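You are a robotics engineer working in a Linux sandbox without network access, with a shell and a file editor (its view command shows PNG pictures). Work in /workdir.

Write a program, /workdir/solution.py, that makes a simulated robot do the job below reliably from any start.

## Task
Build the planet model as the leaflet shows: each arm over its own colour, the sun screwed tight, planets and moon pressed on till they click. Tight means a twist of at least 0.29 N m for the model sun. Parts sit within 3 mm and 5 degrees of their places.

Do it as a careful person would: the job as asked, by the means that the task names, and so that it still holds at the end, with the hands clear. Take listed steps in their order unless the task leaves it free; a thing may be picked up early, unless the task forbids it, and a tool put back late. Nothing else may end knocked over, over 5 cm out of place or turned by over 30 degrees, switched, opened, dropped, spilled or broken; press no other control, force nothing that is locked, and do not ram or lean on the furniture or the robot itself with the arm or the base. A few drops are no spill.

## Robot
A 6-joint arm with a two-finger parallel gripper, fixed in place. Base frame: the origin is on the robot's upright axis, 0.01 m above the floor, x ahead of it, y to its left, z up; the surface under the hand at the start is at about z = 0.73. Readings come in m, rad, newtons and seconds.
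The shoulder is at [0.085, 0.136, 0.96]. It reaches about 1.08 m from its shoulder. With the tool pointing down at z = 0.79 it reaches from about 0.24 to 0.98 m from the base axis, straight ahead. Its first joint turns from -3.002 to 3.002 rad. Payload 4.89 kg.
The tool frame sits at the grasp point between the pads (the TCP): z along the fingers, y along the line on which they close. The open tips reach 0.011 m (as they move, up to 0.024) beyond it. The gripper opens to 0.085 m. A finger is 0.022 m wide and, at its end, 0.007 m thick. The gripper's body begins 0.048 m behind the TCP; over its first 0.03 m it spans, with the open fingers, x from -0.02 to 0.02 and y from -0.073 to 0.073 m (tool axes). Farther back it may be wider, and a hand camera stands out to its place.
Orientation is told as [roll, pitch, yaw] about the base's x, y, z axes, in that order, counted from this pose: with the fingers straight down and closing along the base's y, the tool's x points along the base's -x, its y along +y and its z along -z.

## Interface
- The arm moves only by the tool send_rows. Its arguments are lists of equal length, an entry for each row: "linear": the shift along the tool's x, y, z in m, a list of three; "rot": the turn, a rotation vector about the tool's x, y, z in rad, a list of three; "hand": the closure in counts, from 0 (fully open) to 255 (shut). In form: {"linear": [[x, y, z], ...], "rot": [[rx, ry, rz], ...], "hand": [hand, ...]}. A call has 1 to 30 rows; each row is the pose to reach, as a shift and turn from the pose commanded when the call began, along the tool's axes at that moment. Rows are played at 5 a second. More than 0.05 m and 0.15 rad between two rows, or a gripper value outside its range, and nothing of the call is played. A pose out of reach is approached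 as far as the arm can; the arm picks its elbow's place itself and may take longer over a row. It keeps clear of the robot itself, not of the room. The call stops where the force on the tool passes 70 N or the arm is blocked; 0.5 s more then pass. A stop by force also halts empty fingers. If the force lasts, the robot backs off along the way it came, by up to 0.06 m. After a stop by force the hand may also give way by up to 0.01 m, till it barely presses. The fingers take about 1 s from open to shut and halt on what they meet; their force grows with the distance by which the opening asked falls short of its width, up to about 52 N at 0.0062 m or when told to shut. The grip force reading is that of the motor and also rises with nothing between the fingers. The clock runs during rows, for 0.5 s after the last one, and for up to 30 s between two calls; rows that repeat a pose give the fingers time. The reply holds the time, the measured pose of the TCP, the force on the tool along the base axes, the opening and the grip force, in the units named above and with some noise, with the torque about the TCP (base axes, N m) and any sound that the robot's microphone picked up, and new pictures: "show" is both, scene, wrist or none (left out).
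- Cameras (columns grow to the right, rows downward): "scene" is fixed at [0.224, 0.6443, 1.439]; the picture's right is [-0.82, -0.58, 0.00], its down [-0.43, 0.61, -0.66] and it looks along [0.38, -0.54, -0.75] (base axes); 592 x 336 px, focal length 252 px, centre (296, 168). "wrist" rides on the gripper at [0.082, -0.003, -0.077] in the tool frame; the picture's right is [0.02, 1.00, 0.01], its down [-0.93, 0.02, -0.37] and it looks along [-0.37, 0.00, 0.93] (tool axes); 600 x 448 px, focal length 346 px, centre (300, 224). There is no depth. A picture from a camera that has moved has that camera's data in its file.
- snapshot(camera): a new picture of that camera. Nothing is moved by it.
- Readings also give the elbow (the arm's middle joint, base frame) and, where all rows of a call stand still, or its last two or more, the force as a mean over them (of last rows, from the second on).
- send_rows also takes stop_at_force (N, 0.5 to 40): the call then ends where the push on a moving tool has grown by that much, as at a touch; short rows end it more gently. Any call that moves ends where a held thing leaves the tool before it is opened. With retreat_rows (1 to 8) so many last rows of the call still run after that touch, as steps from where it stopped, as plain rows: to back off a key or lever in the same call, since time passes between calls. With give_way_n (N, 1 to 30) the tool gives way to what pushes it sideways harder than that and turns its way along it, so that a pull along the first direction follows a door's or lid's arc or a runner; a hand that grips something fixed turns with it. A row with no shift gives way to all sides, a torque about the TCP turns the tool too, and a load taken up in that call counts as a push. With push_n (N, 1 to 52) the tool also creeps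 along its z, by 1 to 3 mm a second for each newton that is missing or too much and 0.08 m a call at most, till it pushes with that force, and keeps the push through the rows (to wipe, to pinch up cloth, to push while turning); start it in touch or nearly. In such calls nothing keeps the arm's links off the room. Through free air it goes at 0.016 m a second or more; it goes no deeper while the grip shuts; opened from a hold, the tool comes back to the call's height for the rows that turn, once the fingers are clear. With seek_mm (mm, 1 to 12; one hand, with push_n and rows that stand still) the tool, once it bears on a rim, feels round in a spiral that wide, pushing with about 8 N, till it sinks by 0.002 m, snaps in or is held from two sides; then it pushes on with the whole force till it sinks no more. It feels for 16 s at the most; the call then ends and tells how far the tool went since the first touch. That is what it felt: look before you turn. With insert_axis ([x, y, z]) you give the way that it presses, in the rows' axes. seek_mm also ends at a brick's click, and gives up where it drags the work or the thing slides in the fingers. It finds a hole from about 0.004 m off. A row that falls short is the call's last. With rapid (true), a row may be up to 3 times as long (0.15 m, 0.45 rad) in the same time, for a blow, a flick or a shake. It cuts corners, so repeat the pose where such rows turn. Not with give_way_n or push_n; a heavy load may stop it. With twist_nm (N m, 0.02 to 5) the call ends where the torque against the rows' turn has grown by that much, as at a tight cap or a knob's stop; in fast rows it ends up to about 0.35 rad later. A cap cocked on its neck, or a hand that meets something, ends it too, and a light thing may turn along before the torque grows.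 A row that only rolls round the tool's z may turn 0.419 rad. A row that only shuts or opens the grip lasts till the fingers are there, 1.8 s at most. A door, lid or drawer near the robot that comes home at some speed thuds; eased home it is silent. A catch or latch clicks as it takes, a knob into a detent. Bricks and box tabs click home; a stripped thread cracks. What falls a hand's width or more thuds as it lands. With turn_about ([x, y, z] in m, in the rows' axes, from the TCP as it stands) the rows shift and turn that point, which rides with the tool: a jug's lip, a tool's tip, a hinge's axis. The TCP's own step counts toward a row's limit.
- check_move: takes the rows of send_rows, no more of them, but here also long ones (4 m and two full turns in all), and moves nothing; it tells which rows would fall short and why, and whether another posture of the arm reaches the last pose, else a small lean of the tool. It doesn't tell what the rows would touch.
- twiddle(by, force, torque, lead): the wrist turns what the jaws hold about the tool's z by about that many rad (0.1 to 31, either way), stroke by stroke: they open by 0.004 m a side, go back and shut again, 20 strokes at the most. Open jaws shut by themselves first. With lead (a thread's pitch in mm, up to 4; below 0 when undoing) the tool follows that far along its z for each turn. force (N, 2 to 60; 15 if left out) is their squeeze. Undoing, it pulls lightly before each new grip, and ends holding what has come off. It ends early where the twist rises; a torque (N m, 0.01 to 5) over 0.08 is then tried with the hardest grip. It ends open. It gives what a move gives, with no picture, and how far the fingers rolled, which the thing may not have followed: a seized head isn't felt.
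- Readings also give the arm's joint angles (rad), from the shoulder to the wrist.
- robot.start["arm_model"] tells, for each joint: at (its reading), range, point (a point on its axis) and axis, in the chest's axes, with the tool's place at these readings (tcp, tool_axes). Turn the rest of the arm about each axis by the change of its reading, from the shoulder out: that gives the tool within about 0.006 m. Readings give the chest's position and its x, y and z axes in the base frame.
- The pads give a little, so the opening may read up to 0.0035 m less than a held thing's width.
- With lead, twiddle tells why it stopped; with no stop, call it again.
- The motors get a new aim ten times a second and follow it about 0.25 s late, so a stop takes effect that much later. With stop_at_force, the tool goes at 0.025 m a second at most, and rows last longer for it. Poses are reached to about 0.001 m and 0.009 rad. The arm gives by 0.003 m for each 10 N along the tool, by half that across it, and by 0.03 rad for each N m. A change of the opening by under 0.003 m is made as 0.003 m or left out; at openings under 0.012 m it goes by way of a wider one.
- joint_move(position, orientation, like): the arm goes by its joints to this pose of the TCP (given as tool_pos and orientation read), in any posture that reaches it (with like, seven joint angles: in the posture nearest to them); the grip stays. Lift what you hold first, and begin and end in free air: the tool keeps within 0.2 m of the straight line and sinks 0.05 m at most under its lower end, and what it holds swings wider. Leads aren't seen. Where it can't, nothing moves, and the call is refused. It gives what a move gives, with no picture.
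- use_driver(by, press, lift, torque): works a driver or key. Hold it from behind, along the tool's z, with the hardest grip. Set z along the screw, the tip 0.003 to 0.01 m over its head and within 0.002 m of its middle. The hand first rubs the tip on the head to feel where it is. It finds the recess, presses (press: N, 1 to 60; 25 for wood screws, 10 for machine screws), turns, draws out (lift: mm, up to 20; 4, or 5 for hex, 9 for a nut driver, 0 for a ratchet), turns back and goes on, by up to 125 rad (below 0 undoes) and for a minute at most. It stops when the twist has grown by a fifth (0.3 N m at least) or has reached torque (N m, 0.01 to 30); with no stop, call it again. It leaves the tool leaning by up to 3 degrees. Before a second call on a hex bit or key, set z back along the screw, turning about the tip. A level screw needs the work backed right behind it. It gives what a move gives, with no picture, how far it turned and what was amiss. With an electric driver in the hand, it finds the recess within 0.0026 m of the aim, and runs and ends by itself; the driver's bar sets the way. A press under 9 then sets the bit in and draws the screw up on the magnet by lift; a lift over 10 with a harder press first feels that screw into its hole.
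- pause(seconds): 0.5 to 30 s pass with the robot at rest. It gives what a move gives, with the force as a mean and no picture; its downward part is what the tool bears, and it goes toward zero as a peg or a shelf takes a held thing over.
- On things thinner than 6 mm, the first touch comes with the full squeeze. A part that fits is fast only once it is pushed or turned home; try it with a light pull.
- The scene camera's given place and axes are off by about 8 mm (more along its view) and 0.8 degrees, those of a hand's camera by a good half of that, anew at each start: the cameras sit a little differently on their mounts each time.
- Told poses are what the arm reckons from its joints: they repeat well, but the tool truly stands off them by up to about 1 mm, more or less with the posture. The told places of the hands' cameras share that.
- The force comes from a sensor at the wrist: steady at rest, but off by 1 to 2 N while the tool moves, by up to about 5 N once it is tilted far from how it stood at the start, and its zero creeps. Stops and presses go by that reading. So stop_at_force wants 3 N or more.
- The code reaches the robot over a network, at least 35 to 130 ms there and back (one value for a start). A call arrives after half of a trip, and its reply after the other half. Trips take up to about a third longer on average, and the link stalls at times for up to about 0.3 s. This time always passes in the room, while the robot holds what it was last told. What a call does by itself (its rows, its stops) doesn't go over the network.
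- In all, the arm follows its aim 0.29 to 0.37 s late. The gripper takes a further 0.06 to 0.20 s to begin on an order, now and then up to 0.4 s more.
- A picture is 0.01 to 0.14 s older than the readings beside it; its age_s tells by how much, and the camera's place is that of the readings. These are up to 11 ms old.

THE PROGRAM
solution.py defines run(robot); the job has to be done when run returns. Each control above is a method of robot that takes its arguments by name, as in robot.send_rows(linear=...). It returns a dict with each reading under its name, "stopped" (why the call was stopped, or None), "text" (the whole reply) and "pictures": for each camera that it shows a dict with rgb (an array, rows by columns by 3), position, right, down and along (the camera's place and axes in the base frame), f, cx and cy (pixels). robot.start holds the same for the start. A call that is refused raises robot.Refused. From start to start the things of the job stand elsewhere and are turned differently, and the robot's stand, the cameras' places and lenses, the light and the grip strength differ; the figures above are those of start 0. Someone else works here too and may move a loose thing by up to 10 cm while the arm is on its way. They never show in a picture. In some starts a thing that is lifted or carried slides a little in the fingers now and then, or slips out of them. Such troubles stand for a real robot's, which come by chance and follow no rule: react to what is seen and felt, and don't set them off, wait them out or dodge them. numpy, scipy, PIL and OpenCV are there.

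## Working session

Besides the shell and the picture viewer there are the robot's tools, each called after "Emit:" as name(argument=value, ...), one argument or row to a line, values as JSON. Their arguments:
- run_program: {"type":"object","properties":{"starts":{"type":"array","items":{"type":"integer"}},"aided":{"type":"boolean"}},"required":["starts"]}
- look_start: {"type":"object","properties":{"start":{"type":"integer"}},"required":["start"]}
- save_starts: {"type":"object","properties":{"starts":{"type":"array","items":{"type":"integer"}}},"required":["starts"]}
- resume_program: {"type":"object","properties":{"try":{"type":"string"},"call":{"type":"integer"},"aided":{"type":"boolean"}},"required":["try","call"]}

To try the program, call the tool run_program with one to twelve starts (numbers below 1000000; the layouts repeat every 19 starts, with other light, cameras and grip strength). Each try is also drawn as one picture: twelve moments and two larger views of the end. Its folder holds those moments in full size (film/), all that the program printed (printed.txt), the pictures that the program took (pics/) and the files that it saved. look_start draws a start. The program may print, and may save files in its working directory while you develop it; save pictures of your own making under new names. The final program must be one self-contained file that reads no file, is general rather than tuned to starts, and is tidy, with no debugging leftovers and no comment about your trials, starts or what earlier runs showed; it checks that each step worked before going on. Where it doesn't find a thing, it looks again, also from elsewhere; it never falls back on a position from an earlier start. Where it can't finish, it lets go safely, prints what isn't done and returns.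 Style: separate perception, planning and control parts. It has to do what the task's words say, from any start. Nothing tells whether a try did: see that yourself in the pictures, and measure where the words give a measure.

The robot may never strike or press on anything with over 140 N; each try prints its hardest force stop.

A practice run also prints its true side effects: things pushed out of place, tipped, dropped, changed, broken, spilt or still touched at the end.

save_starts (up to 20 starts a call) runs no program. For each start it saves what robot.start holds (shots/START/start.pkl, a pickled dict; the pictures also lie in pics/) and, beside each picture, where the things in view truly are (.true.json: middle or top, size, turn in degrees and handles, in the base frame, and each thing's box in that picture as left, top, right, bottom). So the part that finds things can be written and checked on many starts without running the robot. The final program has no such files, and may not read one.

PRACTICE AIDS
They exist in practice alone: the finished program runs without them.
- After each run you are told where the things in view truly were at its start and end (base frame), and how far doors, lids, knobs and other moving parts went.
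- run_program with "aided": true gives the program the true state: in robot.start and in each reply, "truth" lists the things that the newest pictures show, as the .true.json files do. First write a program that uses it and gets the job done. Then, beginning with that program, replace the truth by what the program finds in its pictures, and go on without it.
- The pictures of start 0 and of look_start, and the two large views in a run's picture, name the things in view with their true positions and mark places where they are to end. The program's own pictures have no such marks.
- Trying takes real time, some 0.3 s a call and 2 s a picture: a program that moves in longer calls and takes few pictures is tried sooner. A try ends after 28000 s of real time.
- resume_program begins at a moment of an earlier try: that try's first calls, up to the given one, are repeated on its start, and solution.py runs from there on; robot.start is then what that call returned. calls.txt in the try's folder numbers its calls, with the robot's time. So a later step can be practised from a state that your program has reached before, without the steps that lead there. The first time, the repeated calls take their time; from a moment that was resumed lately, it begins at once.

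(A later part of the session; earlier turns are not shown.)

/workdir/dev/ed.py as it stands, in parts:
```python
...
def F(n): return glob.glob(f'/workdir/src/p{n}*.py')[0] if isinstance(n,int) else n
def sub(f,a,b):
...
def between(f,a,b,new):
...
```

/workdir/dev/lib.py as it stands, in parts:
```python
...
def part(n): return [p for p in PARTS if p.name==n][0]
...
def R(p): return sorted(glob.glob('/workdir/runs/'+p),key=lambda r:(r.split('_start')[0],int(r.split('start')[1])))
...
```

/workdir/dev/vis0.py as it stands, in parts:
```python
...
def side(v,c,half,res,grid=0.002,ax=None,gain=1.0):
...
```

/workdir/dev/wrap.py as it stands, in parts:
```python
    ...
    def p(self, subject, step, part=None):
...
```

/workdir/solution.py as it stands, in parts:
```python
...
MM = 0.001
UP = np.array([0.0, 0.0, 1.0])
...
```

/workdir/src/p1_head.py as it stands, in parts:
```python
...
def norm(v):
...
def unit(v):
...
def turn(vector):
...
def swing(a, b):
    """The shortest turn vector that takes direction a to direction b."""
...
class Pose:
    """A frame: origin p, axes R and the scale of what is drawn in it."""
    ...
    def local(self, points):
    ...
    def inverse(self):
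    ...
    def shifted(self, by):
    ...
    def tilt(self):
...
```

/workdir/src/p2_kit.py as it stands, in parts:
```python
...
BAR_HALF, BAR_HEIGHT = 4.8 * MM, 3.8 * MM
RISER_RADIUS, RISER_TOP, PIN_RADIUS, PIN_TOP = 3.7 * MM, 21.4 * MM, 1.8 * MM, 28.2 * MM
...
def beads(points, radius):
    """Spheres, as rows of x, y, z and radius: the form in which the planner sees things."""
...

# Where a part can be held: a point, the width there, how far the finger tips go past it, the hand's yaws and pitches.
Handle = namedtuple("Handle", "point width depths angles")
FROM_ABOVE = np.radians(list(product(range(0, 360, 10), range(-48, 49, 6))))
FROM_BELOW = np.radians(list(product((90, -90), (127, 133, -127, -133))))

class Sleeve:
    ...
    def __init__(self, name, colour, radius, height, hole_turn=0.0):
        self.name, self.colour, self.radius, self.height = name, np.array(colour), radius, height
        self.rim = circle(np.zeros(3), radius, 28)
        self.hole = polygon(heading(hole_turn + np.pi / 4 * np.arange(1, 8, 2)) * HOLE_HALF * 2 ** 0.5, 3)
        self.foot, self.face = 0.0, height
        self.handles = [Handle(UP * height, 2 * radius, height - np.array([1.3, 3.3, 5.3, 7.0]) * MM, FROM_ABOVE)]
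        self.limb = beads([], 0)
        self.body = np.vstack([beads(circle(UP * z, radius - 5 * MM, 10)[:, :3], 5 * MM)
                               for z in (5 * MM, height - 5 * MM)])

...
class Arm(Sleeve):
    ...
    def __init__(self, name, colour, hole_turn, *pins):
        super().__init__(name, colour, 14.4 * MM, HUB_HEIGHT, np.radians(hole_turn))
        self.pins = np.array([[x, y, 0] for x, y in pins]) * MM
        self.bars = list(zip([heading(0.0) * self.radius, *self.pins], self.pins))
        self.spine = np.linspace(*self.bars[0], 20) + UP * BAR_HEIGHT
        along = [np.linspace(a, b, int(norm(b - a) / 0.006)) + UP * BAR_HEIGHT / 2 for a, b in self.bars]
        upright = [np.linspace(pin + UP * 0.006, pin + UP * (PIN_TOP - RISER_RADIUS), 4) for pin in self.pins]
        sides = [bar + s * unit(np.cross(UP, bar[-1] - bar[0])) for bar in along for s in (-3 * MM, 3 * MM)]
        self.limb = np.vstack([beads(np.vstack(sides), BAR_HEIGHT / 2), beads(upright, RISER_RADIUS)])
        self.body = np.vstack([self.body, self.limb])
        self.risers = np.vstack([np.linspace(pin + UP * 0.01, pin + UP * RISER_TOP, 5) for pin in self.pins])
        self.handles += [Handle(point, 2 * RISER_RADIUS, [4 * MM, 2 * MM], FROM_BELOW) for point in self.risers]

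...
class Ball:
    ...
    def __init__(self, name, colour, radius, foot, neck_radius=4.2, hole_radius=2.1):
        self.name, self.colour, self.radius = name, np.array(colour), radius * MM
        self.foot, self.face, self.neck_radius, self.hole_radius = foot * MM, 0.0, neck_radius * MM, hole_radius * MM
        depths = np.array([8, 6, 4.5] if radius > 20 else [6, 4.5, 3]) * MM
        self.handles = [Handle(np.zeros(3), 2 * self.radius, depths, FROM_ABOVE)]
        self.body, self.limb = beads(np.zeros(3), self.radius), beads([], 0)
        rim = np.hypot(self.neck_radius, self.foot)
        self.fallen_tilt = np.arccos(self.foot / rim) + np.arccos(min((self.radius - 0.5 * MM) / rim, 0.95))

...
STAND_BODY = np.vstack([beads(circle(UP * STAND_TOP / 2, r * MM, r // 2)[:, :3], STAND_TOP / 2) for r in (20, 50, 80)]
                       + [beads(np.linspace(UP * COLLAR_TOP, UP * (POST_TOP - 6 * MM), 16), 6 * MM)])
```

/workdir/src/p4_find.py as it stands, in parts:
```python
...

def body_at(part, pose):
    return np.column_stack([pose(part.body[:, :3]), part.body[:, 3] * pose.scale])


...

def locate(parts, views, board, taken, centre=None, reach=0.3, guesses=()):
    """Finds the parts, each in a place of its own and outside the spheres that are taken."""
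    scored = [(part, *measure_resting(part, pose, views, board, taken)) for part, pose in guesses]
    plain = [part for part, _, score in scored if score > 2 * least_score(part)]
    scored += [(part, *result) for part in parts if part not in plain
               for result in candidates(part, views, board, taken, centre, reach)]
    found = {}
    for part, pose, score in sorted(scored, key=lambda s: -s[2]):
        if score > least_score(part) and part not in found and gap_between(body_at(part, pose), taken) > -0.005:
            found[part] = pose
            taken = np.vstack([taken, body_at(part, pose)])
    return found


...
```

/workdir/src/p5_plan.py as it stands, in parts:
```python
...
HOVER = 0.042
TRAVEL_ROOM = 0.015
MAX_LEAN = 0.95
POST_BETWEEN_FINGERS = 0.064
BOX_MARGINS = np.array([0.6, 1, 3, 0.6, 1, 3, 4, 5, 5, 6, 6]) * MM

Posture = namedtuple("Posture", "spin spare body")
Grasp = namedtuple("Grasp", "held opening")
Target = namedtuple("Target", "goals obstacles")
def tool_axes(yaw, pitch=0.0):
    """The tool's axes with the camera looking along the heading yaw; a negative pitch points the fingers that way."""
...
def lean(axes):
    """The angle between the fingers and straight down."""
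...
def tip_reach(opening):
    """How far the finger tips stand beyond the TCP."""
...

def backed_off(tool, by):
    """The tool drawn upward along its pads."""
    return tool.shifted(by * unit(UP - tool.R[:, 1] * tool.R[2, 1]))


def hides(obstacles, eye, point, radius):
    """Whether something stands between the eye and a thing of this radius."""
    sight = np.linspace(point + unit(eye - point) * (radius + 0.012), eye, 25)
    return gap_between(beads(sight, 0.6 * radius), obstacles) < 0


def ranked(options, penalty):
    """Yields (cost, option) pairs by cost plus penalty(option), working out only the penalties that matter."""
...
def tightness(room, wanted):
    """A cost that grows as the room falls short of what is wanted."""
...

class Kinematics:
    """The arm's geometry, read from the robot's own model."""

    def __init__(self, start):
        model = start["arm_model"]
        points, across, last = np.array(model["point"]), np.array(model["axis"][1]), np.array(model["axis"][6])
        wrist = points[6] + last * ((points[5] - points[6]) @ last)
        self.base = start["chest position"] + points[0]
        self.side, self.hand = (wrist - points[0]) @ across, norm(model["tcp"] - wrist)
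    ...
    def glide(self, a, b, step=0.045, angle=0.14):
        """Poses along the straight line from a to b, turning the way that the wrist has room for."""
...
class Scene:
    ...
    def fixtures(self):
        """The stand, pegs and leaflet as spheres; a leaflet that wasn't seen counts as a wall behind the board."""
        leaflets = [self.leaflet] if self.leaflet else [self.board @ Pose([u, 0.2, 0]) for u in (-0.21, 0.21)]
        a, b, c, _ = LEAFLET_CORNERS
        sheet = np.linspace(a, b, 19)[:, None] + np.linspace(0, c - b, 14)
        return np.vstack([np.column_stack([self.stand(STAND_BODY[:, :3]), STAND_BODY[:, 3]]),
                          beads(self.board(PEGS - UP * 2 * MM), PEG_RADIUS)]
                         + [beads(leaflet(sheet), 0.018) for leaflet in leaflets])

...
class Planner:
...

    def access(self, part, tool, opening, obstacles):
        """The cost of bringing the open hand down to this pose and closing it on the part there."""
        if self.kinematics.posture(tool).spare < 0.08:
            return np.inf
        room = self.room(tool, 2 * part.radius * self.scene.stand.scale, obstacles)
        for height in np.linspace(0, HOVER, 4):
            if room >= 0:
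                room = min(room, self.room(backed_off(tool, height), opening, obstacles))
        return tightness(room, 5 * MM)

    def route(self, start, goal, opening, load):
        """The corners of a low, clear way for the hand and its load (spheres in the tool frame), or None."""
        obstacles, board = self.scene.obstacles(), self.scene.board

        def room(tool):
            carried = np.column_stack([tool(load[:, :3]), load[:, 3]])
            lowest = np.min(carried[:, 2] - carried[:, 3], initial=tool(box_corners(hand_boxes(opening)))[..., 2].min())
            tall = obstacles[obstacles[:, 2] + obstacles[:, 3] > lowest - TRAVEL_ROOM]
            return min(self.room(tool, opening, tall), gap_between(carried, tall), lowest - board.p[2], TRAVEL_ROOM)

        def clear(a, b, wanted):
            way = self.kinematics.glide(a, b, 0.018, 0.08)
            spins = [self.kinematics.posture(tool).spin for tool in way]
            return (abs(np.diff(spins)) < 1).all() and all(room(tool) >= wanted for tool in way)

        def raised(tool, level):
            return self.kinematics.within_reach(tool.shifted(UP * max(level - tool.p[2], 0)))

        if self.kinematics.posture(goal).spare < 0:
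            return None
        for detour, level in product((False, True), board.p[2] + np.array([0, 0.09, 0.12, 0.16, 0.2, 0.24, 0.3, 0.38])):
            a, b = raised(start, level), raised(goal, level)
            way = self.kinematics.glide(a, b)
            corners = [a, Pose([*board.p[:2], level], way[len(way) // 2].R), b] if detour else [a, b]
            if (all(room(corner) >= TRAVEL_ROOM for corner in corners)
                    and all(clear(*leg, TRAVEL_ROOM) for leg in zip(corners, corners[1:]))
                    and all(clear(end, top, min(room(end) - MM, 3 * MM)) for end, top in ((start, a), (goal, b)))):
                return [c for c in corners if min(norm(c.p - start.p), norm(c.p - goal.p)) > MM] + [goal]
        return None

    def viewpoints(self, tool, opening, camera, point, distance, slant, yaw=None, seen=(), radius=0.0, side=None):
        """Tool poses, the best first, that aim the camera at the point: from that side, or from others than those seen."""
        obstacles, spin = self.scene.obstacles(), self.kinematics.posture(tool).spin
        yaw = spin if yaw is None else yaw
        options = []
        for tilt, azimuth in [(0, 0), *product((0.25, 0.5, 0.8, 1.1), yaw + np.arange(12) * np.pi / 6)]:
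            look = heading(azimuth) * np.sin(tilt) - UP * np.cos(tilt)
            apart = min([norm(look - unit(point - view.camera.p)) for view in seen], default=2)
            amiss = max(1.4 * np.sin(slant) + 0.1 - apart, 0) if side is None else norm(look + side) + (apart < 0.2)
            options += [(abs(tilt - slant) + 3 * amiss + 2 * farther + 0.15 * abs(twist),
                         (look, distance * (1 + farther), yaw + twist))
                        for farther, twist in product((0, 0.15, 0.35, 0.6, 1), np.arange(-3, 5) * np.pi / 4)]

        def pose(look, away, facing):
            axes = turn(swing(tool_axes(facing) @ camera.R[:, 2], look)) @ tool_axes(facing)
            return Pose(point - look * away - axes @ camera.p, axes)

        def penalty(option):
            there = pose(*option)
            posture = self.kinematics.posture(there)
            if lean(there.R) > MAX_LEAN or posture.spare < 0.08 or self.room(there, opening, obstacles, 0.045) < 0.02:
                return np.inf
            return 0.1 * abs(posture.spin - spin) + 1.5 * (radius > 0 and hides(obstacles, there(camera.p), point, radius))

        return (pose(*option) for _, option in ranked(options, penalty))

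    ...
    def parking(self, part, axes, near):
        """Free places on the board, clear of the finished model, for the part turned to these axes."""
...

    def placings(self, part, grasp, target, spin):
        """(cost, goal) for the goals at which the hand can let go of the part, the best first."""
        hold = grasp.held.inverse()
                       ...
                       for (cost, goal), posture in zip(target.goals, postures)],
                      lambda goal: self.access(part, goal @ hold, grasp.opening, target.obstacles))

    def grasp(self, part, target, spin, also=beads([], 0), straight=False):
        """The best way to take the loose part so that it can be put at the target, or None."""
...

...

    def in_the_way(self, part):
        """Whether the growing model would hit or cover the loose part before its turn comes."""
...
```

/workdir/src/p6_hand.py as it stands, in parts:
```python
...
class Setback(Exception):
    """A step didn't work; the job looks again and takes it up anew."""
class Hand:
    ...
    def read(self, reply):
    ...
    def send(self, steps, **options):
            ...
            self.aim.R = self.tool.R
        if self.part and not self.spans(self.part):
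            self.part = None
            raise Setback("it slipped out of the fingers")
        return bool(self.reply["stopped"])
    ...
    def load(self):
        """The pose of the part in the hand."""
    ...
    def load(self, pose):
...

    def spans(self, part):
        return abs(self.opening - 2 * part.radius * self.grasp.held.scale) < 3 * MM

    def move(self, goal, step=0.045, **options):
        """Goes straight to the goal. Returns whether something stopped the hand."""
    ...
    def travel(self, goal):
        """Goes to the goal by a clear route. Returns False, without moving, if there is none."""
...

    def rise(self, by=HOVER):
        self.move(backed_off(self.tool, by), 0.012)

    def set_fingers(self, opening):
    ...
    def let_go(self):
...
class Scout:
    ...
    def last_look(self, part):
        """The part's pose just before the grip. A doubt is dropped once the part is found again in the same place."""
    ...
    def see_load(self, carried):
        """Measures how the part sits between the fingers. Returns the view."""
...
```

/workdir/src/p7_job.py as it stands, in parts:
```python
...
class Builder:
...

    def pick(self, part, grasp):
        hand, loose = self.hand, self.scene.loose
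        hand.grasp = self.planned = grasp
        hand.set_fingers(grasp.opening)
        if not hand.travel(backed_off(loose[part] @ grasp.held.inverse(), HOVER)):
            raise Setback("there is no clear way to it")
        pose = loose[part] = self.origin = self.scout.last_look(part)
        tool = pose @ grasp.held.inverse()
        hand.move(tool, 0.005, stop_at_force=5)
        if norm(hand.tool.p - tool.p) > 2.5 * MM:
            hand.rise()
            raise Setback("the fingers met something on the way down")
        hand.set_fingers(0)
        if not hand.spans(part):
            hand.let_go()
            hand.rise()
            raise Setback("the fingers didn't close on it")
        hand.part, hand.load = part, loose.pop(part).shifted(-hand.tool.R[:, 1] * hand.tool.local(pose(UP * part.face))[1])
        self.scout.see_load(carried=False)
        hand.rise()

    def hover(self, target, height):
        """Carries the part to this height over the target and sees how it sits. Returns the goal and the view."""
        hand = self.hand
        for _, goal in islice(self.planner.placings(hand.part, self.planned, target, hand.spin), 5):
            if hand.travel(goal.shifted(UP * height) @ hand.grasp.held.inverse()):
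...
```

```bash
cd /workdir && cat dev/lib.py dev/wrap.py dev/t_loc.py dev/ed.py dev/build.py dev/x_drop.py; ls runs | tail -30; ls dev
```

```text
import pickle,glob,json,time,sys,os
for f in sorted(glob.glob('/workdir/src/p*.py')): exec(compile(open(f).read(),f,'exec'))
np.set_printoptions(precision=4,suppress=True,linewidth=200)
from mont import mont
def loadv(f,mount=Pose([0,0,0])):
    c=pickle.load(open(f,'rb'))
    v=View(c,mount,Pose(c['p'],c['R'])(box_corners(hand_boxes(c['w'])[:6]))); v.c=c; v.file=f
    return v
def truth(run):
    T={}
    for f in sorted(glob.glob(run+'/v*.pkl'))[::-1]:
        for t in pickle.load(open(f,'rb'))['truth'] or []:
            if 'size' in t: T[(t['name'],t['size'][0])]=t
    return list(T.values())
def tget(T,n): return ([t for t in T if n in t['name']]+[None])[0]
def calib(run):
    V=[loadv(f) for f in sorted(glob.glob(run+'/*_cal.pkl'))]
    t=tget(V[0].c['truth'],'stand')
    g=Pose([*t['centre'][:2],.745]); S=[]
    for v in V:
        s=sight_stand(v,g); S.append(s); g=s or g
    ok=[i for i,s in enumerate(S) if s]
    st,mount,ag=calibrate([V[i] for i in ok],[S[i] for i in ok])
    return [V[i] for i in ok],st,mount,ag
def u8(im): return (np.nan_to_num(im)[...,::-1].clip(0,1)*255).astype('u1')
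def data():
    for run,d in pickle.load(open('/workdir/tmp/data.pkl','rb')).items():
        yield run,Pose(**d['st']),Pose(**d['m']),Pose(**d['b']),d['T']
def facing(v,c,half,n):
    d=unit(c-v.camera.p); r=unit(np.cross(d,UP)); dn=np.cross(d,r)
    g=np.linspace(-half,half,n); X,Y=np.meshgrid(g,g)
    uv=v.project(c+X[...,None]*r+Y[...,None]*dn).astype('f4')
    return cv2.remap(v.c['rgb'][:,:,::-1].copy(),uv,None,cv2.INTER_CUBIC)
def label(im,s,y=12): cv2.putText(im,s,(2,y),0,.4,(255,0,255),1); return im
def true_poses(T,scale):
    out={}
    for t in T:
        n=t['name'].split()[-1]; c=np.array(t['centre'])
        if n=='arm':
            k=min(ARMS,key=lambda a:abs((a.pins[0,0]+.0192)*scale-t['size'][0])); y=np.radians(t['yaw'])
            p=c-heading(y)*((k.pins[0,0]+.0192)/2-.0144)*scale+(heading(y+np.pi/2)*.012*scale if len(k.pins)>1 else 0)-UP*.0141*scale
            P=Pose(p,turn(UP*y),scale)
        else:
            k=[k for k in PARTS if k.name.lower()==n]
            if not k: continue
            k=k[0]
            P=Pose(c-UP*.00875*scale if n=='sleeve' else c+UP*(-.0007 if n=='sun' else .001)*np.cos(np.radians(t['tilt'])),turn(UP*np.radians(t['yaw'])),scale)
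        P.t=t; out[k]=P
    return out
import warnings; warnings.simplefilter('ignore')
def views(run,pat,m,b):
    V=[loadv(f,m) for f in sorted(glob.glob(run+'/'+pat))]; w=np.ones(3,'f4')*.7
    for v in V:
        x=board_white(v,b); v.white=w=w if x is None else x
    return V
def draw(im,v,k,P,col=(255,0,255),z=1):
    for u in v.project(P(k.outline(P.local(v.camera.p))[:,:3])):
        if np.abs(u).max()<2000: cv2.circle(im,tuple(np.round((u+.5)*z-.5).astype(int).tolist()),0 if z==1 else 1,col,-1)
    return im
def part(n): return [p for p in PARTS if p.name==n][0]
_VC={}; _PF={}
def picfile(run,call):
    if run not in _PF:
        calls=[int(l.split()[0]) for l in open(run+'/log.txt') if "'show'" in l]
        files=sorted(glob.glob(run+'/pics/*_wrist.png'),key=lambda f:int(os.path.basename(f).split('_')[0]))
        _PF[run]=dict(zip(calls,files[max(len(files)-len(calls),1):]))
    return _PF[run][call]
def pic(run,call,hid=(),cam=None,white=None,told=None,f=None):
    key=(run,call)
    if key not in _VC:
        if len(_VC)>150: _VC.clear()
        rgb=cv2.imread(picfile(run,call))[:,:,::-1].copy(); T=Pose(*told[1:])
        c=dict(rgb=rgb,f=f,cx=rgb.shape[1]/2,cy=rgb.shape[0]/2,position=T.p,right=T.R[:,0],down=T.R[:,1],along=T.R[:,2])
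        v=View(c,T.inverse()@Pose(*cam[1:]),hid); v.c=c; v.call=call; _VC[key]=v
    v=_VC[key]; v.camera=Pose(*cam[1:]); v.white=white
    return v
def cook(x,run):
    if not isinstance(x,tuple): return x
    if x[0]=='Pose': return Pose(*x[1:])
    if x[0]=='Part': return part(x[1])
    if x[0]=='View': return pic(run,*x[1:])
    if x[0]=='dict': return {cook(k,run):cook(v,run) for k,v in x[1]}
    return [cook(v,run) for v in x[1]]
def events(run,*names,call=None,who=None):
    f=open(run+'/events.pkl','rb')
    while True:
        try: n,c,a,r,T=pickle.load(f)
        except EOFError: return
        if n in names and call in (None,c) and (who is None or any(isinstance(x,tuple) and x[0]=='Part' and x[1] in who for x in a[1])): yield n,c,cook(a,run),cook(r,run),T
def R(p): return sorted(glob.glob('/workdir/runs/'+p),key=lambda r:(r.split('_start')[0],int(r.split('start')[1])))
def tru(T,k,s=1):
    for (n,size),(c,t) in T.items():
        n=n.split()[-1]
        if n==k.name.lower() or (n=='arm' and isinstance(k,Arm) and abs((k.pins[0,0]+.0192)*s-size)<.005): return t
def crop(v,p,half=50,z=3,marks=()):
    im=cv2.resize(v.c['rgb'][:,:,::-1],None,fx=z,fy=z,interpolation=cv2.INTER_CUBIC)
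    for (k,P),col in zip(marks,[(255,0,255),(0,255,0),(0,0,255)]*9):
        if P is not None: draw(im,v,k,P,col,z)
    u=np.clip(v.project(p),0,v.image.shape[1::-1]).astype(int); h=half*z
    return cv2.copyMakeBorder(im,h,h,h,h,0)[u[1]*z:u[1]*z+2*h,u[0]*z:u[0]*z+2*h].copy()
def state(run,call):
    f=open(run+'/states.pkl','rb'); best=None
    while True:
        try: x=pickle.load(f)
        except EOFError: break
        if x[0]<=call: best=x
    st=cook(best[2],run); sc=Scene(); sc.__dict__.update(st['scene']); kin=Kinematics.__new__(Kinematics); kin.__dict__.update(st['kin'])
    return sc,Planner(sc,kin)
def fp(x): return x and '<%.1f %.1f %.1f y%.1f t%.1f>' % (*x.p * 1000, np.degrees(x.yaw), np.degrees(x.tilt))
def balls():
    for run,c,n,P,V,b,t in pickle.load(open('/workdir/tmp/balls.pkl','rb')):
        W=[]
        for d in V:
            v=View.__new__(View); v.__dict__.update(d); v.camera=Pose(**d['camera']); W.append(v)
        yield run,c,part(n),Pose(**P),W,Pose(**b),t


# ---- dev recorder ----
import pickle as _pk, time as _time, traceback as _tb, builtins as _bi, base64 as _b64
np.set_printoptions(precision=4, suppress=True, linewidth=250)
_D = dict(call=0, t=0.0, truth={}, log=None, ev=[], b=None, depth=0)
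LIMIT = 1300
def _log(*a):
    if _D['log'] is None: _D['log'] = open('log.txt', 'w')
    _bi.print('%4d %6.1f' % (_D['call'], _D['t']), *a, file=_D['log'], flush=True)
def print(*a):
    _log('PRINT', *a)
def _fmt(x):
    if isinstance(x, Pose): return '<%.1f %.1f %.1f y%.1f t%.1f>' % (*x.p * 1000, np.degrees(x.yaw), np.degrees(x.tilt))
    if isinstance(x, (Sleeve, Ball)): return x.name
    if isinstance(x, View): return 'v%d' % getattr(x, 'call', 0)
    if isinstance(x, Target): return 'T%d' % len(x.goals)
    if isinstance(x, (float, np.floating)): return '%.4g' % x
    if isinstance(x, np.ndarray): return str(x) if x.size < 5 else '[%d]' % len(x)
    if isinstance(x, dict): return '{' + ', '.join(_fmt(k) + ':' + _fmt(v) for k, v in x.items()) + '}'
    if isinstance(x, (list, tuple)): return '(' + ' '.join(map(_fmt, x)) + ')'
    if isinstance(x, (Builder, Scout, Hand, Planner)): return ''
    return str(x)
def _raw(x):
    if isinstance(x, Pose): return ('Pose', x.p, x.R, x.scale)
    if isinstance(x, (Sleeve, Ball)): return ('Part', x.name)
    if isinstance(x, View): return ('View', getattr(x, 'call', 0), getattr(x, 'hid', ()), _raw(x.camera), x.white, _raw(x.told), x.f)
    if isinstance(x, dict): return ('dict', [(_raw(k), _raw(v)) for k, v in x.items()])
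    if isinstance(x, (list, tuple)): return ('list', [_raw(v) for v in x])
    if isinstance(x, (Builder, Scout, Hand, Planner)): return None
    return x
def _cook(x, view=None):
    if not isinstance(x, tuple): return x
    if x[0] == 'Pose': return Pose(*x[1:])
    if x[0] == 'Part': return [p for p in PARTS if p.name == x[1]][0]
    if x[0] == 'View': return view(*x[1:])
    if x[0] == 'dict': return {_cook(k, view): _cook(v, view) for k, v in x[1]}
    return [_cook(v, view) for v in x[1]]
def _true(part):
    s = _D['b'].scene.stand.scale if _D['b'].scene.stand else 1
    for (n, size), (c, t) in _D['truth'].items():
        n = n.split()[-1]
        if part == n or (part != 'stand' and (n == part.name.lower() or (n == 'arm' and isinstance(part, Arm) and abs((part.pins[0, 0] + .0192) * s - size) < .005))):
            return 'TRUE@%d %s y%s t%s z%s' % (c, t['centre'], t['yaw'], t['tilt'], t['foot_top_z'])
    return ''
def _spy(owner, name, keep=False, pre=False, extra=None):
    f = owner[name] if isinstance(owner, dict) else getattr(owner, name)
    def g(*a, **k):
        if pre: _log('>', name, _fmt(a))
        t0 = _time.process_time(); r = f(*a, **k); dt = _time.process_time() - t0
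        if not pre: _log(name, _fmt(a), '->', _fmt(r), '%.1fs' % dt if dt > 1 else '', extra(a, r) if extra else '')
        if keep:
            with open('events.pkl', 'ab') as o: _pk.dump((name, _D['call'], _raw(a), _raw(r), dict(_D['truth'])), o)
        return r
    owner.__setitem__(name, g) if isinstance(owner, dict) else setattr(owner, name, g)
_part_truth = lambda a, r: _true([x for x in a if isinstance(x, (Sleeve, Ball))][0])
def _setup():
    G = globals()
    for n in ('confirm', 'measure_held', 'measure_pin', 'shows_mounted', 'orient_ball', 'locate_on_peg'): _spy(G, n, True, extra=_part_truth)
    for n in ('track_stand', 'calibrate'): _spy(G, n, True, extra=lambda a, r: _true('stand'))
    for n in ('locate', 'refine_board', 'find_leaflet', 'read_sectors', 'sight_stand'): _spy(G, n, True)
    _spy(Scout, 'inspect', extra=_part_truth); _spy(Scout, 'refresh', True); _spy(Scout, 'identify', True, extra=lambda a, r: '%.2f' % measure(a[1], a[0].scene.loose[a[1]], a[2])[1] if a[1] in a[0].scene.loose else 'gone')
    for n in ('install', 'rehouse', 'pick', 'set_down', 'clear_away'): _spy(Builder, n, pre=True)
    _spy(Builder, 'tighten')
    _spy(Builder, 'lower', extra=lambda a, r: 'end' + _fmt(a[0].hand.load)); _spy(Planner, 'grasp'); _spy(Planner, 'route')
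    vi = View.__init__
    def v(self, picture, mount=HERE, hidden=()):
        vi(self, picture, mount, hidden); self.call = _D['call']; self.hid = hidden
    View.__init__ = v
    persist = Builder.persist
    def p(self, subject, step, part=None):
        if part is None: return persist(self, subject, step)
        s = self.scout
        with open('states.pkl', 'ab') as o: _pk.dump((_D['call'], part.name, _raw(dict(scene=self.scene.__dict__, mount=s.mount, camera=s.camera, white=s.white, kin=self.planner.kinematics.__dict__))), o)
        if part.name == STOP: raise Setback('dev stop')
        return persist(self, subject, step, part)
    Builder.persist = p
class _Robot:
    def __init__(s, r): s.r = r; s.start = r.start; s.Refused = r.Refused
    def send_rows(s, **k):
        if _D['call'] > LIMIT: raise SystemError('too long')
        r = s.r.send_rows(**k); _D['call'] += 1; _D['t'] = r['time']
        if k.get('show'):
            for t in r.get('truth') or []:
                if 'size' in t: _D['truth'][(t['name'], t['size'][0])] = (_D['call'], t)
        opts = {a: b for a, b in k.items() if a not in ('linear', 'rot', 'hand')}
        more = [l[:150] for l in r['text'].split('\n') if not l.startswith(('time', 'tool_pos', 'orient', 'wrist_f', 'ft_t', 'grip_w', 'finger_f', 'joint', 'elbow', 'chest', 'mean f', 'truth'))]
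        _log('    .', len(k['hand']), k['hand'][0], opts or '', r['tool_pos'], r['orientation'], 'F', r['wrist_force'], 'T', r['ft_torque'][2], 'w', r['grip_width'], (r['stopped'] or '')[:70], more or '')
        return r
_run = run
def run(robot):
    _setup()
    init = Builder.__init__
    def i(self, r):
        _D['b'] = self
        if not STATE: return init(self, r)
        _D['call'], _, st = _pk.loads(_b64.b64decode(STATE)); st = _cook(st)
        self.scene = Scene(); self.scene.__dict__.update(st['scene']); kin = Kinematics.__new__(Kinematics); kin.__dict__.update(st['kin'])
        r.start = dict(r.start); r.start['pictures'] = {c: robot.snapshot(camera=c)['pictures'][c] for c in ('scene', 'wrist')}; _D['call'] += 2
        Kinematics.__init__ = lambda k, s: k.__dict__.update(st['kin'])
        init(self, r); self.scene.__dict__.update(st['scene']); self.scout.mount, self.scout.white = st['mount'], st['white']
        Scout.survey = lambda s: None
    Builder.__init__ = i
    try: _run(_Robot(robot))
    except Exception:
        _log(_tb.format_exc()); _bi.print(_tb.format_exc()[-120:])
from lib import *
ims=[]
for spec in sys.argv[1:]:
    rn,call,name=spec.split(':'); k=part(name); run=R(rn)[0]
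    calls=[int(l.split()[0]) for l in open(run+'/log.txt') if ' locate (' in l]
    n,c,a,r,T=next(events(run,'locate',call=min(x for x in calls if x>=int(call))))
    parts,V,board,taken,*area=a; t=tru(T,k,board.scale); t0=time.time()
    C=sorted(candidates(k,V,board,taken,*(area[:2] or (None,.3))),key=lambda x:-x[1]); print(spec,c,len(V),t and (t['centre'],t['yaw'],t['tilt']),'%.1fs'%(time.time()-t0))
    seen=[]
    for p,s in C:
        if len(seen)<3 and all(norm(p.p-q.p)>.02 or p.R[:,2]@q.R[:,2]<.8 for q in seen): seen.append(p); print('  ',fp(p),'%.2f gap %.4f'%(s,gap_between(body_at(k,p),taken)))
    P=np.array(t['centre']) if t else C[0][0].p
    vs=sorted([v for v in V if np.isfinite(v.colours(P[None])).all()],key=lambda v:norm(v.camera.p-P))
    for v in (vs*2)[:2]: ims.append(label(crop(v,P,140,1,[(k,C[0][0] if C else None)]),spec[-16:]+' %d'%v.call))
mont(ims,4,'/workdir/tmp/m.png')
import glob
def F(n): return glob.glob(f'/workdir/src/p{n}*.py')[0] if isinstance(n,int) else n
def sub(f,a,b):
    f=F(f); s=open(f).read(); assert a in s,(f,a); open(f,'w').write(s.replace(a,b))
def between(f,a,b,new):
    f=F(f); s=open(f).read(); i=s.index(a); j=s.index(b,i+1) if b else len(s); open(f,'w').write(s[:i]+new+s[j:])
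"""build.py [final] | [stop=NAME] [resume=RUN:CALL]"""
import sys,glob,pickle,base64
s=''.join(open(f).read().rstrip('\n')+'\n\n\n' for f in sorted(glob.glob('/workdir/src/p*.py'))).rstrip('\n')+'\n'
o=dict(a.split('=') for a in sys.argv[1:] if '=' in a); st=None
if 'resume' in o:
    run,call=o['resume'].split(':'); f=open(f'/workdir/runs/{run}/states.pkl','rb')
    while True:
        x=pickle.load(f)
        if str(x[0])==call or x[1]==call: st=base64.b64encode(pickle.dumps(x)).decode(); print('resume',run,x[0],x[1]); break
if 'final' not in sys.argv: s+=f'STOP={o.get("stop")!r}\nSTATE={st!r}\n'+open('/workdir/dev/wrap.py').read()
open('/workdir/solution.py','w').write(s); compile(s,'s','exec'); print(s.count('\n'),'lines')
if 'extra' in o: open('/workdir/solution.py','a').write(open('/workdir/dev/'+o['extra']).read())

LIMIT = 2200
_pick, _send = Builder.pick, _Robot.send_rows
_X = dict(n=None, rng=None, done=set())
_see = Scout.see_load
def _see_load(self, carried):
    r = _see(self, carried)
    if not carried:
        _X['rng'] = _X['rng'] or np.random.default_rng(int(self.scene.stand.p[0] * 1e6))
        _X['n'] = None
        if self.hand.part not in _X['done'] and _X['rng'].random() < 0.3: _X['n'] = int(_X['rng'].integers(3, 30))
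        _X['done'].add(self.hand.part)
    return r
Scout.see_load = _see_load
def _send_rows(s, **k):
    hand = _D['b'].hand
    if not hand.part: _X['n'] = None
    if _X['n'] is None or k.get('show'): return _send(s, **k)
    n = _X['n']
    if n >= len(k['hand']):
        _X['n'] -= len(k['hand']); return _send(s, **k)
    _X['n'] = None; _log('DROP', hand.part.name)
    c = int(np.interp(hand.opening / MM + 7, [0, 9, 13.3, 18.3, 25.4, 35.1, 52.3, 68.3, 85], [255, 230, 215, 200, 180, 150, 100, 50, 0]))
    m = min(n + 2, len(k['hand']))
    _send(s, **{**k, 'linear': k['linear'][:m], 'rot': k['rot'][:m], 'hand': [255] * n + [c] * (m - n)})
    r = dict(_send(s, linear=[[0, 0, 0]] * 2, rot=[[0, 0, 0]] * 2, hand=[255] * 2)); r['stopped'] = 'dev drop'
    return r
_Robot.send_rows = _send_rows
020_start4
020_start5
020_start8
020_start9
021_start0
021_start2
021_start9
022_start9
023_start0
023_start14
023_start2
023_start3
023_start4
023_start8
024_start11
024_start12
024_start13
024_start16
024_start17
024_start3
024_start4
024_start7
025_start11
025_start12
025_start13
025_start16
025_start17
025_start20
025_start24
025_start25
base0.py
base1.py
build.py
c1.py
e1.py
e2.py
e3.py
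e4.py
e5.py
ed.py
feat.py
lg.sh
lib.py
mkset.py
mont.py
prep.py
st.py
t_b.py
t_board2.py
t_cal.py
t_cal2.py
t_col.py
t_det.py
t_dim.py
t_fp.py
t_held.py
t_leaf.py
t_loc.py
t_mm.py
t_moon.py
t_neck.py
t_ori.py
t_ori2.py
t_peg.py
t_plan.py
t_show.py
t_st.py
t_stand.py
t_surv.py
train.py
vis0.py
wrap.py
x_balls.py
x_drop.py
```

```bash
cd /workdir/dev && cat > e6.py <<'EOF'
from ed import *
sub(2,'''FROM_BELOW = np.radians(list(product((90, -90), (127, 133, -127, -133))))''','''FROM_ASIDE = np.radians(list(product((90, -90), (40, 46, 52, 127, 133, -40, -46, -52, -127, -133))))''')
sub(2,'[4 * MM, 2 * MM], FROM_BELOW)','[4 * MM, 2 * MM], FROM_ASIDE)')
sub(2,'''        self.limb = beads([], 0)
''','')
sub(2,'''        self.limb = np.vstack([beads(np.vstack(sides), BAR_HEIGHT / 2), beads(upright, RISER_RADIUS)])
        self.body = np.vstack([self.body, self.limb])
''','''        self.body = np.vstack([self.body, beads(np.vstack(sides), BAR_HEIGHT / 2), beads(upright, RISER_RADIUS)])
''')
sub(2,'self.body, self.limb = beads(np.zeros(3), self.radius), beads([], 0)','self.body = beads(np.zeros(3), self.radius)')
sub(2,'''# Where a part can be held''','''def placed(spheres, pose):
    return np.column_stack([pose(spheres[:, :3]), spheres[:, 3] * pose.scale])


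def gap_between(a, b):
    """The smallest distance between two sets of spheres."""
    return np.min(norm(a[:, None, :3] - b[:, :3]) - a[:, None, 3] - b[:, 3], initial=np.inf)


# Where a part can be held''')
between(4,'def body_at(','def locate(','')
import re
for n in (4,5,6,7):
    s=open(F(n)).read(); s=re.sub(r'body_at\(([\w.]+), ',r'placed(\1.body, ',s); open(F(n),'w').write(s)
sub(5,'np.column_stack([self.stand(STAND_BODY[:, :3]), STAND_BODY[:, 3]]),\n                          beads','placed(STAND_BODY, self.stand), beads')
sub(5,'np.column_stack([tool(load[:, :3]), load[:, 3]])','placed(load, tool)')
sub(5,'''Grasp = namedtuple("Grasp", "held opening")''','''# The part's pose in the tool frame, the fingers' gap on it and before, and the side from which the hand comes.
Grasp = namedtuple("Grasp", "held width opening side")''')
between(5,'def backed_off','def hides','''def backed_off(tool, by, side=UP):
    """The tool drawn along its pads toward this side."""
    return tool.shifted(by * unit(side - tool.R[:, 1] * (tool.R[:, 1] @ side)))


''')
sub(5,'''class Kinematics:''','''def rest_attitudes(part, pose):
    """The attitudes to which one move can turn a loose part, the most nearly upright first."""
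    back, tilts, sides = swing(pose.R[:, 2], UP), [0.0], []
    if isinstance(part, Ball) and pose.tilt > 0.2:
        tilts += [0.15, *np.arange(part.fallen_tilt, pose.tilt - 0.3, 0.25), pose.tilt]
    elif pose.tilt > TOPPLED:
        tilts += [0.25]
        sides = [turn([roll, 0, 0]) for roll in (-1.4, 1.4)] if isinstance(part, Arm) else [pose.R]
    most = 1.4 if isinstance(part, Ball) else 2 * MAX_LEAN
    return [turn(back - unit(back) * tilt) @ pose.R for tilt in tilts if pose.tilt - tilt < most] + sides


class Kinematics:''')
sub(5,'MAX_LEAN = 0.95\n','MAX_LEAN = 0.95\nTOPPLED = 1.0\n')
between(5,'    def access(','    def route(','''    def access(self, tool, grasp, obstacles, side=UP):
        """The cost of bringing the open hand to this pose from this side and closing it on the part there."""
        if self.kinematics.posture(tool).spare < 0.08:
            return np.inf
        room = self.room(tool, grasp.width, obstacles)
        for distance in np.linspace(0, HOVER, 4 if side is UP else 8):
            if room >= 0:
                room = min(room, self.room(backed_off(tool, distance, side), grasp.opening, obstacles))
        return tightness(room, 5 * MM)

    def comes_free(self, part, tool, grasp, obstacles):
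        """Whether the gripped part can be drawn out the way the hand came, and then lifted."""
        way = [backed_off(tool, distance, grasp.side) for distance in np.linspace(0, HOVER, 7)]
        way += [way[-1].shifted(UP * height) for height in np.arange(0.01, 0.1, 0.01)]
        gaps = [gap_between(placed(part.body, there @ grasp.held), obstacles) for there in way]
        return min(gaps) > min(gaps[0], 0) - 1.5 * MM

''')
sub(5,'''    def viewpoints(''','''    def carrying_route(self, start, goal, opening, load):
        """Like route, but keeps the load near the table until it is close to a high goal."""
        if goal.p[2] > start.p[2] + 0.04:
            way = self.kinematics.glide(start, Pose([*goal.p[:2], start.p[2]], goal.R), 0.04, np.pi)
            for stop in (stop for stop in way[:0:-1] if norm(stop.p[:2] - goal.p[:2]) > 0.05):
                first = self.route(start, stop, opening, load, LOW_LEVELS)
                second = first and self.route(first[-1], goal, opening, load)
                if second:
                    return first + second
        return self.route(start, goal, opening, load)

    def viewpoints(''')
sub(5,'self.access(part, goal @ hold, grasp.opening, target.obstacles)','self.access(goal @ hold, grasp, target.obstacles)')
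sub(5,'def placings(self, part, grasp, target, spin)','def placings(self, grasp, target, spin)')
between(5,'    def grasp(','    def in_the_way','''    def holds(self, part, handle, goal, spin, straight):
        """(cost, tool pose, width) for the ways to hold a loose part by this handle that also suit the goal's tilt."""
        pose = self.scene.loose[part]
        width, anchor = handle.width * pose.scale, pose(handle.point)
        grips = [(0.06 * k * (k + 1) + 40 * abs(offset), [offset, 0, tip_reach(width) - depth])
                 for k, depth in enumerate(handle.depths) for offset in ([0] if straight else [0, -5.5 * MM, 5.5 * MM])]
        for yaw, pitch in handle.angles:
            axes = (np.eye(3) if type(part) is Ball else pose.R) @ tool_axes(yaw, pitch)
            leans = np.array([lean(axes), lean(goal.R @ pose.R.T @ axes)])
            if leans.max() < MAX_LEAN and not (straight and pitch):
                posture = self.kinematics.posture(Pose(anchor - axes @ grips[0][1], axes))
                cost = (0.3 * leans.sum() + 0.5 * leans @ leans + 2 * abs(axes[:, 1] @ pose.R[:, 2])
                        + 0.03 * abs(posture.spin - spin) + 0.3 * tightness(posture.spare, 0.4))
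                yield from ((cost + extra, Pose(anchor - axes @ point, axes), width) for extra, point in grips)

    def grasp(self, part, target, spin, also=beads([], 0), straight=False):
        """The best way to take the loose part so that it can be put at the target, or None."""
        pose = self.scene.loose[part]
        others = np.vstack([self.scene.obstacles(part), also])
        others = others[norm(others[:, :3] - pose.p) < 0.45]
        options = []
        for handle in part.handles[:None if pose.tilt > TOPPLED else 1]:
            beyond = norm(part.body[:, :2] - handle.point[:2]) + part.body[:, 3] > 0.51 * handle.width
            obstacles = np.vstack([others, placed(part.body[beyond], pose)])
            for cost, tool, width in self.holds(part, handle, target.goals[0][1], spin, straight):
                sides = [UP] + [-tool.R[:, 2] * [1, 1, steep] for steep in (1, 0.1) if tool.R[2, 2] > -0.9]
                options += [(cost + 0.2 * (spare < 0.01) + 0.6 * k, (tool, width, width + spare, side, obstacles))
                            for spare in (0.012, 0.007) for k, side in enumerate(sides)]

        def penalty(option):
            tool, *rest, obstacles = option
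            grasp = Grasp(tool.inverse() @ pose, *rest)
            taking = self.access(tool, grasp, obstacles, grasp.side)
            if taking == np.inf or not self.comes_free(part, tool, grasp, others):
                return np.inf
            return taking + next(self.placings(grasp, target, self.kinematics.posture(tool).spin), [np.inf])[0]

        return next((Grasp(tool.inverse() @ pose, *rest) for _, (tool, *rest, _) in ranked(options, penalty)), None)

    def rehousing(self, part, spin):
        """A grasp and a target that put the part in a free place, as nearly upright as the hand can turn it."""
        pose = self.scene.loose[part]
        for axes in rest_attitudes(part, pose):
            target = self.parking(part, axes, pose.p)
            grasp = target.goals and self.grasp(part, target, spin)
            if grasp:
                return grasp, target
        return None

''')
sub(6,'''            self.part = None
            raise Setback("it slipped''','''            self.let_go()
            raise Setback("it slipped''')
sub(6,'if self.part and not self.spans(self.part):','if self.part and not self.is_full():')
sub(6,'''    def spans(self, part):
        return abs(self.opening - 2 * part.radius * self.grasp.held.scale) < 3 * MM''','''    def is_full(self):
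        return abs(self.opening - self.grasp.width) < 3 * MM''')
sub(7,'hand.spans(part)','hand.is_full()')
sub(6,'''        load = placed(self.part.body, self.grasp.held) if self.part else beads([], 0)
        route = self.planner.route(self.tool, goal, self.opening, load)
''','''        if self.part:
            route = self.planner.carrying_route(self.tool, goal, self.opening, placed(self.part.body, self.grasp.held))
        else:
            route = self.planner.route(self.tool, goal, self.opening, beads([], 0))
''')
sub(6,'''    def rise(self, by=HOVER):
        self.move(backed_off(self.tool, by), 0.012)''','''    def rise(self, by=HOVER, side=UP):
        self.move(backed_off(self.tool, by, side), 0.012)''')
between(7,'    def pick(self','    def hover','''    def pick(self, part, grasp):
        hand, loose = self.hand, self.scene.loose
        hand.grasp = self.planned = grasp
        hand.set_fingers(grasp.opening)
        if not hand.travel(backed_off(loose[part] @ grasp.held.inverse(), HOVER, grasp.side)):
            raise Setback("there is no clear way to it")
        pose = loose[part] = self.origin = self.scout.last_look(part)
        tool = pose @ grasp.held.inverse()
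        hand.move(tool, 0.005, stop_at_force=5)
        if norm(hand.tool.p - tool.p) > 2.5 * MM:
            hand.rise(side=grasp.side)
            raise Setback("the fingers met something on the way down")
        hand.set_fingers(0)
        if not hand.is_full():
            hand.let_go()
            hand.rise(side=grasp.side)
            raise Setback("the fingers didn't close on it")
        hand.part, hand.load = part, loose.pop(part).shifted(tool.R[:, 1] * tool.local(hand.tool.p)[1])
        self.scout.see_load(carried=False)
        hand.rise(side=grasp.side)

''')
sub(7,'placings(hand.part, self.planned,','placings(self.planned,')
EOF
python e6.py && echo 'def body_at(k,P): return placed(k.body,P)' >> lib.py && cat t_plan.py && grep -h " route " ../runs/023_start2/log.txt | sed -n 30,60p | cut -c1-260
```

```text
from lib import *
kin=Kinematics(pickle.load(open('shots/0/start.pkl','rb')))
rng=np.random.default_rng(0)
def desc(k,g,P):
    t=P@g.held.inverse(); a=g.held(UP*k.face)
    return 'lean%.0f off%.0f d%.1f sp%.0f'%(np.degrees(lean(t.R)),a[0]*1e3,(tip_reach(2*k.radius*P.scale)-a[2])*1e3,(g.opening-2*k.radius*P.scale)*1e3)
for run,st,m,b,T in data():
    if sys.argv[1:] and run.split('start')[1] not in sys.argv[1:]: continue
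    V=views(run,'*survey*',m,b)+views(run,'*_cal*',m,b)
    sc=Scene(); sc.stand=st; sc.board=refine_board(b,V); sc.leaflet=find_leaflet(V,sc.board); sc.sectors=read_sectors(V,st)
    sc.loose=true_poses(T,st.scale); pl=Planner(sc,kin)
    for k,P in sc.loose.items():
        t=np.radians(P.t['tilt'])
        if isinstance(k,Ball):
            P.R=turn(heading(rng.uniform(0,7))*t)
            if k.name=='Saturn': P.p+=P.R[:,2]*.004
        else: P.p[2]=ground(sc.board,P.p)
    t0=time.time(); print(run,len(sc.loose),'in way',[k.name for k in PARTS if k in sc.loose and pl.in_the_way(k)],'%.1fs'%(time.time()-t0))
    for k in PARTS:
        if k in sc.loose:
            for it in range(5):
                t0=time.time(); P=sc.loose[k]; tg=pl.mounting(k)
                g=None if isinstance(k,Ball) and P.tilt>.15 else pl.grasp(k,tg,0,straight=k is SUN); direct=bool(g)
                if not g:
                    r=pl.rehousing(k,0)
                    if not r: print('   ',k.name,'NO PLAN %.1fs'%(time.time()-t0)); break
                    g,tg=r
                t1=time.time(); tool=P@g.held.inverse(); goal=next(pl.placings(k,g,tg,kin.posture(tool).spin))[1]; del sc.loose[k]
                rt=pl.route(backed_off(tool,HOVER),(goal@g.held.inverse()).shifted(UP*(.09 if isinstance(k,Sleeve) and direct else HOVER)),2*k.radius,body_at(k,g.held))
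                if not direct or not rt or lean(tool.R)>.05 or time.time()-t0>2: print('   ',k.name,'r%.2f'%norm(P.p[:2]),'' if direct else 'PARK %.0f->%.0f'%(np.degrees(P.tilt),np.degrees(goal.tilt)),desc(k,g,P),rt and [round(float(c.p[2]-b.p[2]),2) for c in rt],'%.1f+%.1fs'%(t1-t0,time.time()-t1))
                if direct: break
                sc.loose[k]=goal
            sc.loose.pop(k,None)
        sc.built.append(k)
  72  164.2 route ( <683.6 389.4 814.7 y-69.7 t179.0> <830.4 407.8 866.1 y-70.2 t154.8> 0.0344 []) -> (<830.4 407.8 866.1 y-70.2 t154.8>)  
  74  167.1 route ( <830.2 407.7 865.7 y-70.4 t154.7> <760.8 491.9 851.0 y-130.8 t138.0> 0.0344 []) -> (<760.8 491.9 851.0 y-130.8 t138.0>)  
  77  174.1 route ( <761.1 491.9 851.5 y-130.7 t137.8> <808.1 441.8 814.6 y-102.8 t179.2> 0.0396 []) -> (<808.1 441.8 814.6 y-102.8 t179.2>)  
  83  184.9 route ( <808.3 441.3 815.3 y-102.6 t179.2> <664.2 255.0 937.6 y-138.0 t179.6> 0.0272 [80]) -> (<808.3 441.3 837.1 y-102.6 t179.2> <664.2 255.0 937.6 y-138.0 t179.6>)  
  90  199.6 route ( <664.2 254.5 935.3 y-138.4 t178.9> <640.7 312.8 909.3 y-142.9 t151.1> 0.04 []) -> (<664.2 254.5 947.1 y-138.4 t178.9> <640.7 312.8 947.1 y-142.9 t151.1> <640.7 312.8 909.3 y-142.9 t151.1>)  
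  94  204.5 route ( <639.9 312.1 909.5 y-142.8 t151.1> <670.1 433.9 866.1 y-144.0 t154.8> 0.04 []) -> (<670.1 433.9 866.1 y-144.0 t154.8>)  
  96  207.3 route ( <670.1 434.4 866.0 y-144.1 t154.8> <731.2 447.4 866.7 y-12.6 t153.7> 0.04 []) -> (<731.2 447.4 866.7 y-12.6 t153.7>)  
  99  215.4 route ( <731.5 447.4 866.5 y-12.6 t153.7> <693.9 460.0 813.3 y-116.0 t179.8> 0.04 []) -> (<693.9 460.0 813.3 y-116.0 t179.8>)  
 105  227.8 route ( <693.8 460.5 813.1 y-115.9 t179.8> <661.6 259.2 935.7 y122.0 t179.8> 0.0276 [74]) -> (<693.8 460.5 907.1 y-115.9 t179.8> <661.6 259.2 935.7 y122.0 t179.8>)  
 112  243.3 route ( <661.3 258.9 932.7 y122.6 t179.5> <725.8 283.7 920.5 y118.1 t151.1> 0.0392 []) -> (<725.8 283.7 920.5 y118.1 t151.1>)  
 114  246.3 route ( <725.0 283.4 920.2 y118.1 t151.0> <716.3 504.6 866.1 y110.0 t154.8> 0.0392 []) -> (<716.3 504.6 866.1 y110.0 t154.8>)  
 116  249.7 route ( <715.7 504.3 866.0 y109.8 t154.9> <712.1 442.5 866.7 y-119.2 t153.7> 0.0392 []) -> (<712.1 442.5 866.7 y-119.2 t153.7>)  
 119  257.5 route ( <711.5 442.5 866.6 y-119.2 t153.6> <739.7 471.3 813.0 y99.6 t179.6> 0.0392 []) -> (<739.7 471.3 813.0 y99.6 t179.6>)  
 125  271.0 route ( <738.8 470.9 812.5 y99.6 t179.6> <664.0 255.1 935.3 y-163.1 t179.7> 0.0272 [66]) -> (<738.8 470.9 907.1 y99.6 t179.6> <664.0 255.1 935.3 y-163.1 t179.7>)  
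 132  285.8 route ( <663.6 254.9 932.4 y-163.0 t178.8> <641.6 188.1 932.5 y-153.8 t157.3> 0.0396 []) -> (<641.6 188.1 932.5 y-153.8 t157.3>)  
 134  288.5 route ( <641.2 188.2 932.8 y-153.8 t157.3> <603.6 447.1 866.1 y-152.8 t154.8> 0.0396 []) -> (<641.2 188.2 947.1 y-153.8 t157.3> <603.6 447.1 947.1 y-152.8 t154.8> <603.6 447.1 866.1 y-152.8 t154.8>)  
 138  295.9 route ( <603.3 447.6 866.2 y-153.0 t154.9> <689.5 474.7 859.5 y-59.2 t152.1> 0.0396 []) -> (<689.5 474.7 859.5 y-59.2 t152.1>)  
 141  303.0 route ( <688.8 475.1 859.9 y-59.3 t152.1> <634.6 474.2 813.1 y-85.3 t179.5> 0.0396 []) -> (<634.6 474.2 813.1 y-85.3 t179.5>)  
 147  313.7 route ( <633.5 474.4 814.0 y-85.5 t179.5> <664.2 254.8 935.8 y-163.1 t179.7> 0.0272 [58]) -> (<633.5 474.4 907.1 y-85.5 t179.5> <664.2 254.8 935.8 y-163.1 t179.7>)  
 154  327.9 route ( <663.7 255.1 934.6 y-163.0 t179.6> <778.5 205.4 932.0 y-148.4 t147.6> 0.0396 []) -> (<778.5 205.4 932.0 y-148.4 t147.6>)  
 156  331.1 route ( <778.0 205.5 932.0 y-148.3 t147.5> <541.7 606.4 866.1 y-148.7 t154.8> 0.0396 []) -> (<541.7 606.4 866.1 y-148.7 t154.8>)  
 158  335.6 route ( <540.3 606.7 866.1 y-148.7 t154.9> <604.4 616.2 866.7 y-14.9 t153.7> 0.0396 []) -> (<604.4 616.2 866.7 y-14.9 t153.7>)  
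 161  343.5 route ( <605.4 615.6 866.7 y-14.8 t153.7> <570.9 636.9 812.8 y-86.3 t173.8> 0.0396 []) -> (<570.9 636.9 812.8 y-86.3 t173.8>)  
 167  355.2 route ( <570.6 637.1 813.6 y-86.4 t173.6> <664.2 252.8 936.4 y106.6 t174.0> 0.0272 [52]) -> (<664.2 252.8 936.4 y106.6 t174.0>)  
 173  370.6 route ( <663.8 252.5 934.9 y106.8 t174.3> <643.2 312.8 969.2 y106.5 t172.0> 0.0396 []) -> (<643.2 312.8 969.2 y106.5 t172.0>)  
 175  373.0 route ( <643.5 313.1 968.9 y106.4 t172.1> <643.8 91.2 846.7 y117.1 t144.4> 0.0396 []) -> (<643.8 91.2 846.7 y117.1 t144.4>)  
 177  377.4 route ( <643.9 90.5 846.2 y116.8 t144.0> <734.8 152.5 866.7 y68.3 t153.7> 0.0396 []) -> (<734.8 152.5 866.7 y68.3 t153.7>)  
 180  383.7 route ( <734.7 151.3 866.4 y67.9 t154.2> <711.3 120.8 814.9 y61.1 t179.6> 0.0396 []) -> (<711.3 120.8 814.9 y61.1 t179.6>)  
 186  393.6 route ( <710.7 121.4 814.7 y61.0 t179.4> <663.6 256.1 937.2 y87.5 t179.4> 0.0272 [60]) -> (<710.7 121.4 867.1 y61.0 t179.4> <663.6 256.1 937.2 y87.5 t179.4>)  
 193  406.5 route ( <662.7 255.4 935.5 y87.0 t179.2> <704.9 130.6 951.2 y69.1 t137.9> 0.0396 []) -> (<704.9 130.6 951.2 y69.1 t137.9>)  
 195  410.0 route ( <704.3 130.6 951.5 y68.9 t138.1> <464.4 606.9 857.5 y85.2 t154.8> 0.0396 []) -> (<464.4 606.9 907.1 y85.2 t154.8> <464.4 606.9 857.5 y85.2 t154.8>)  
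```

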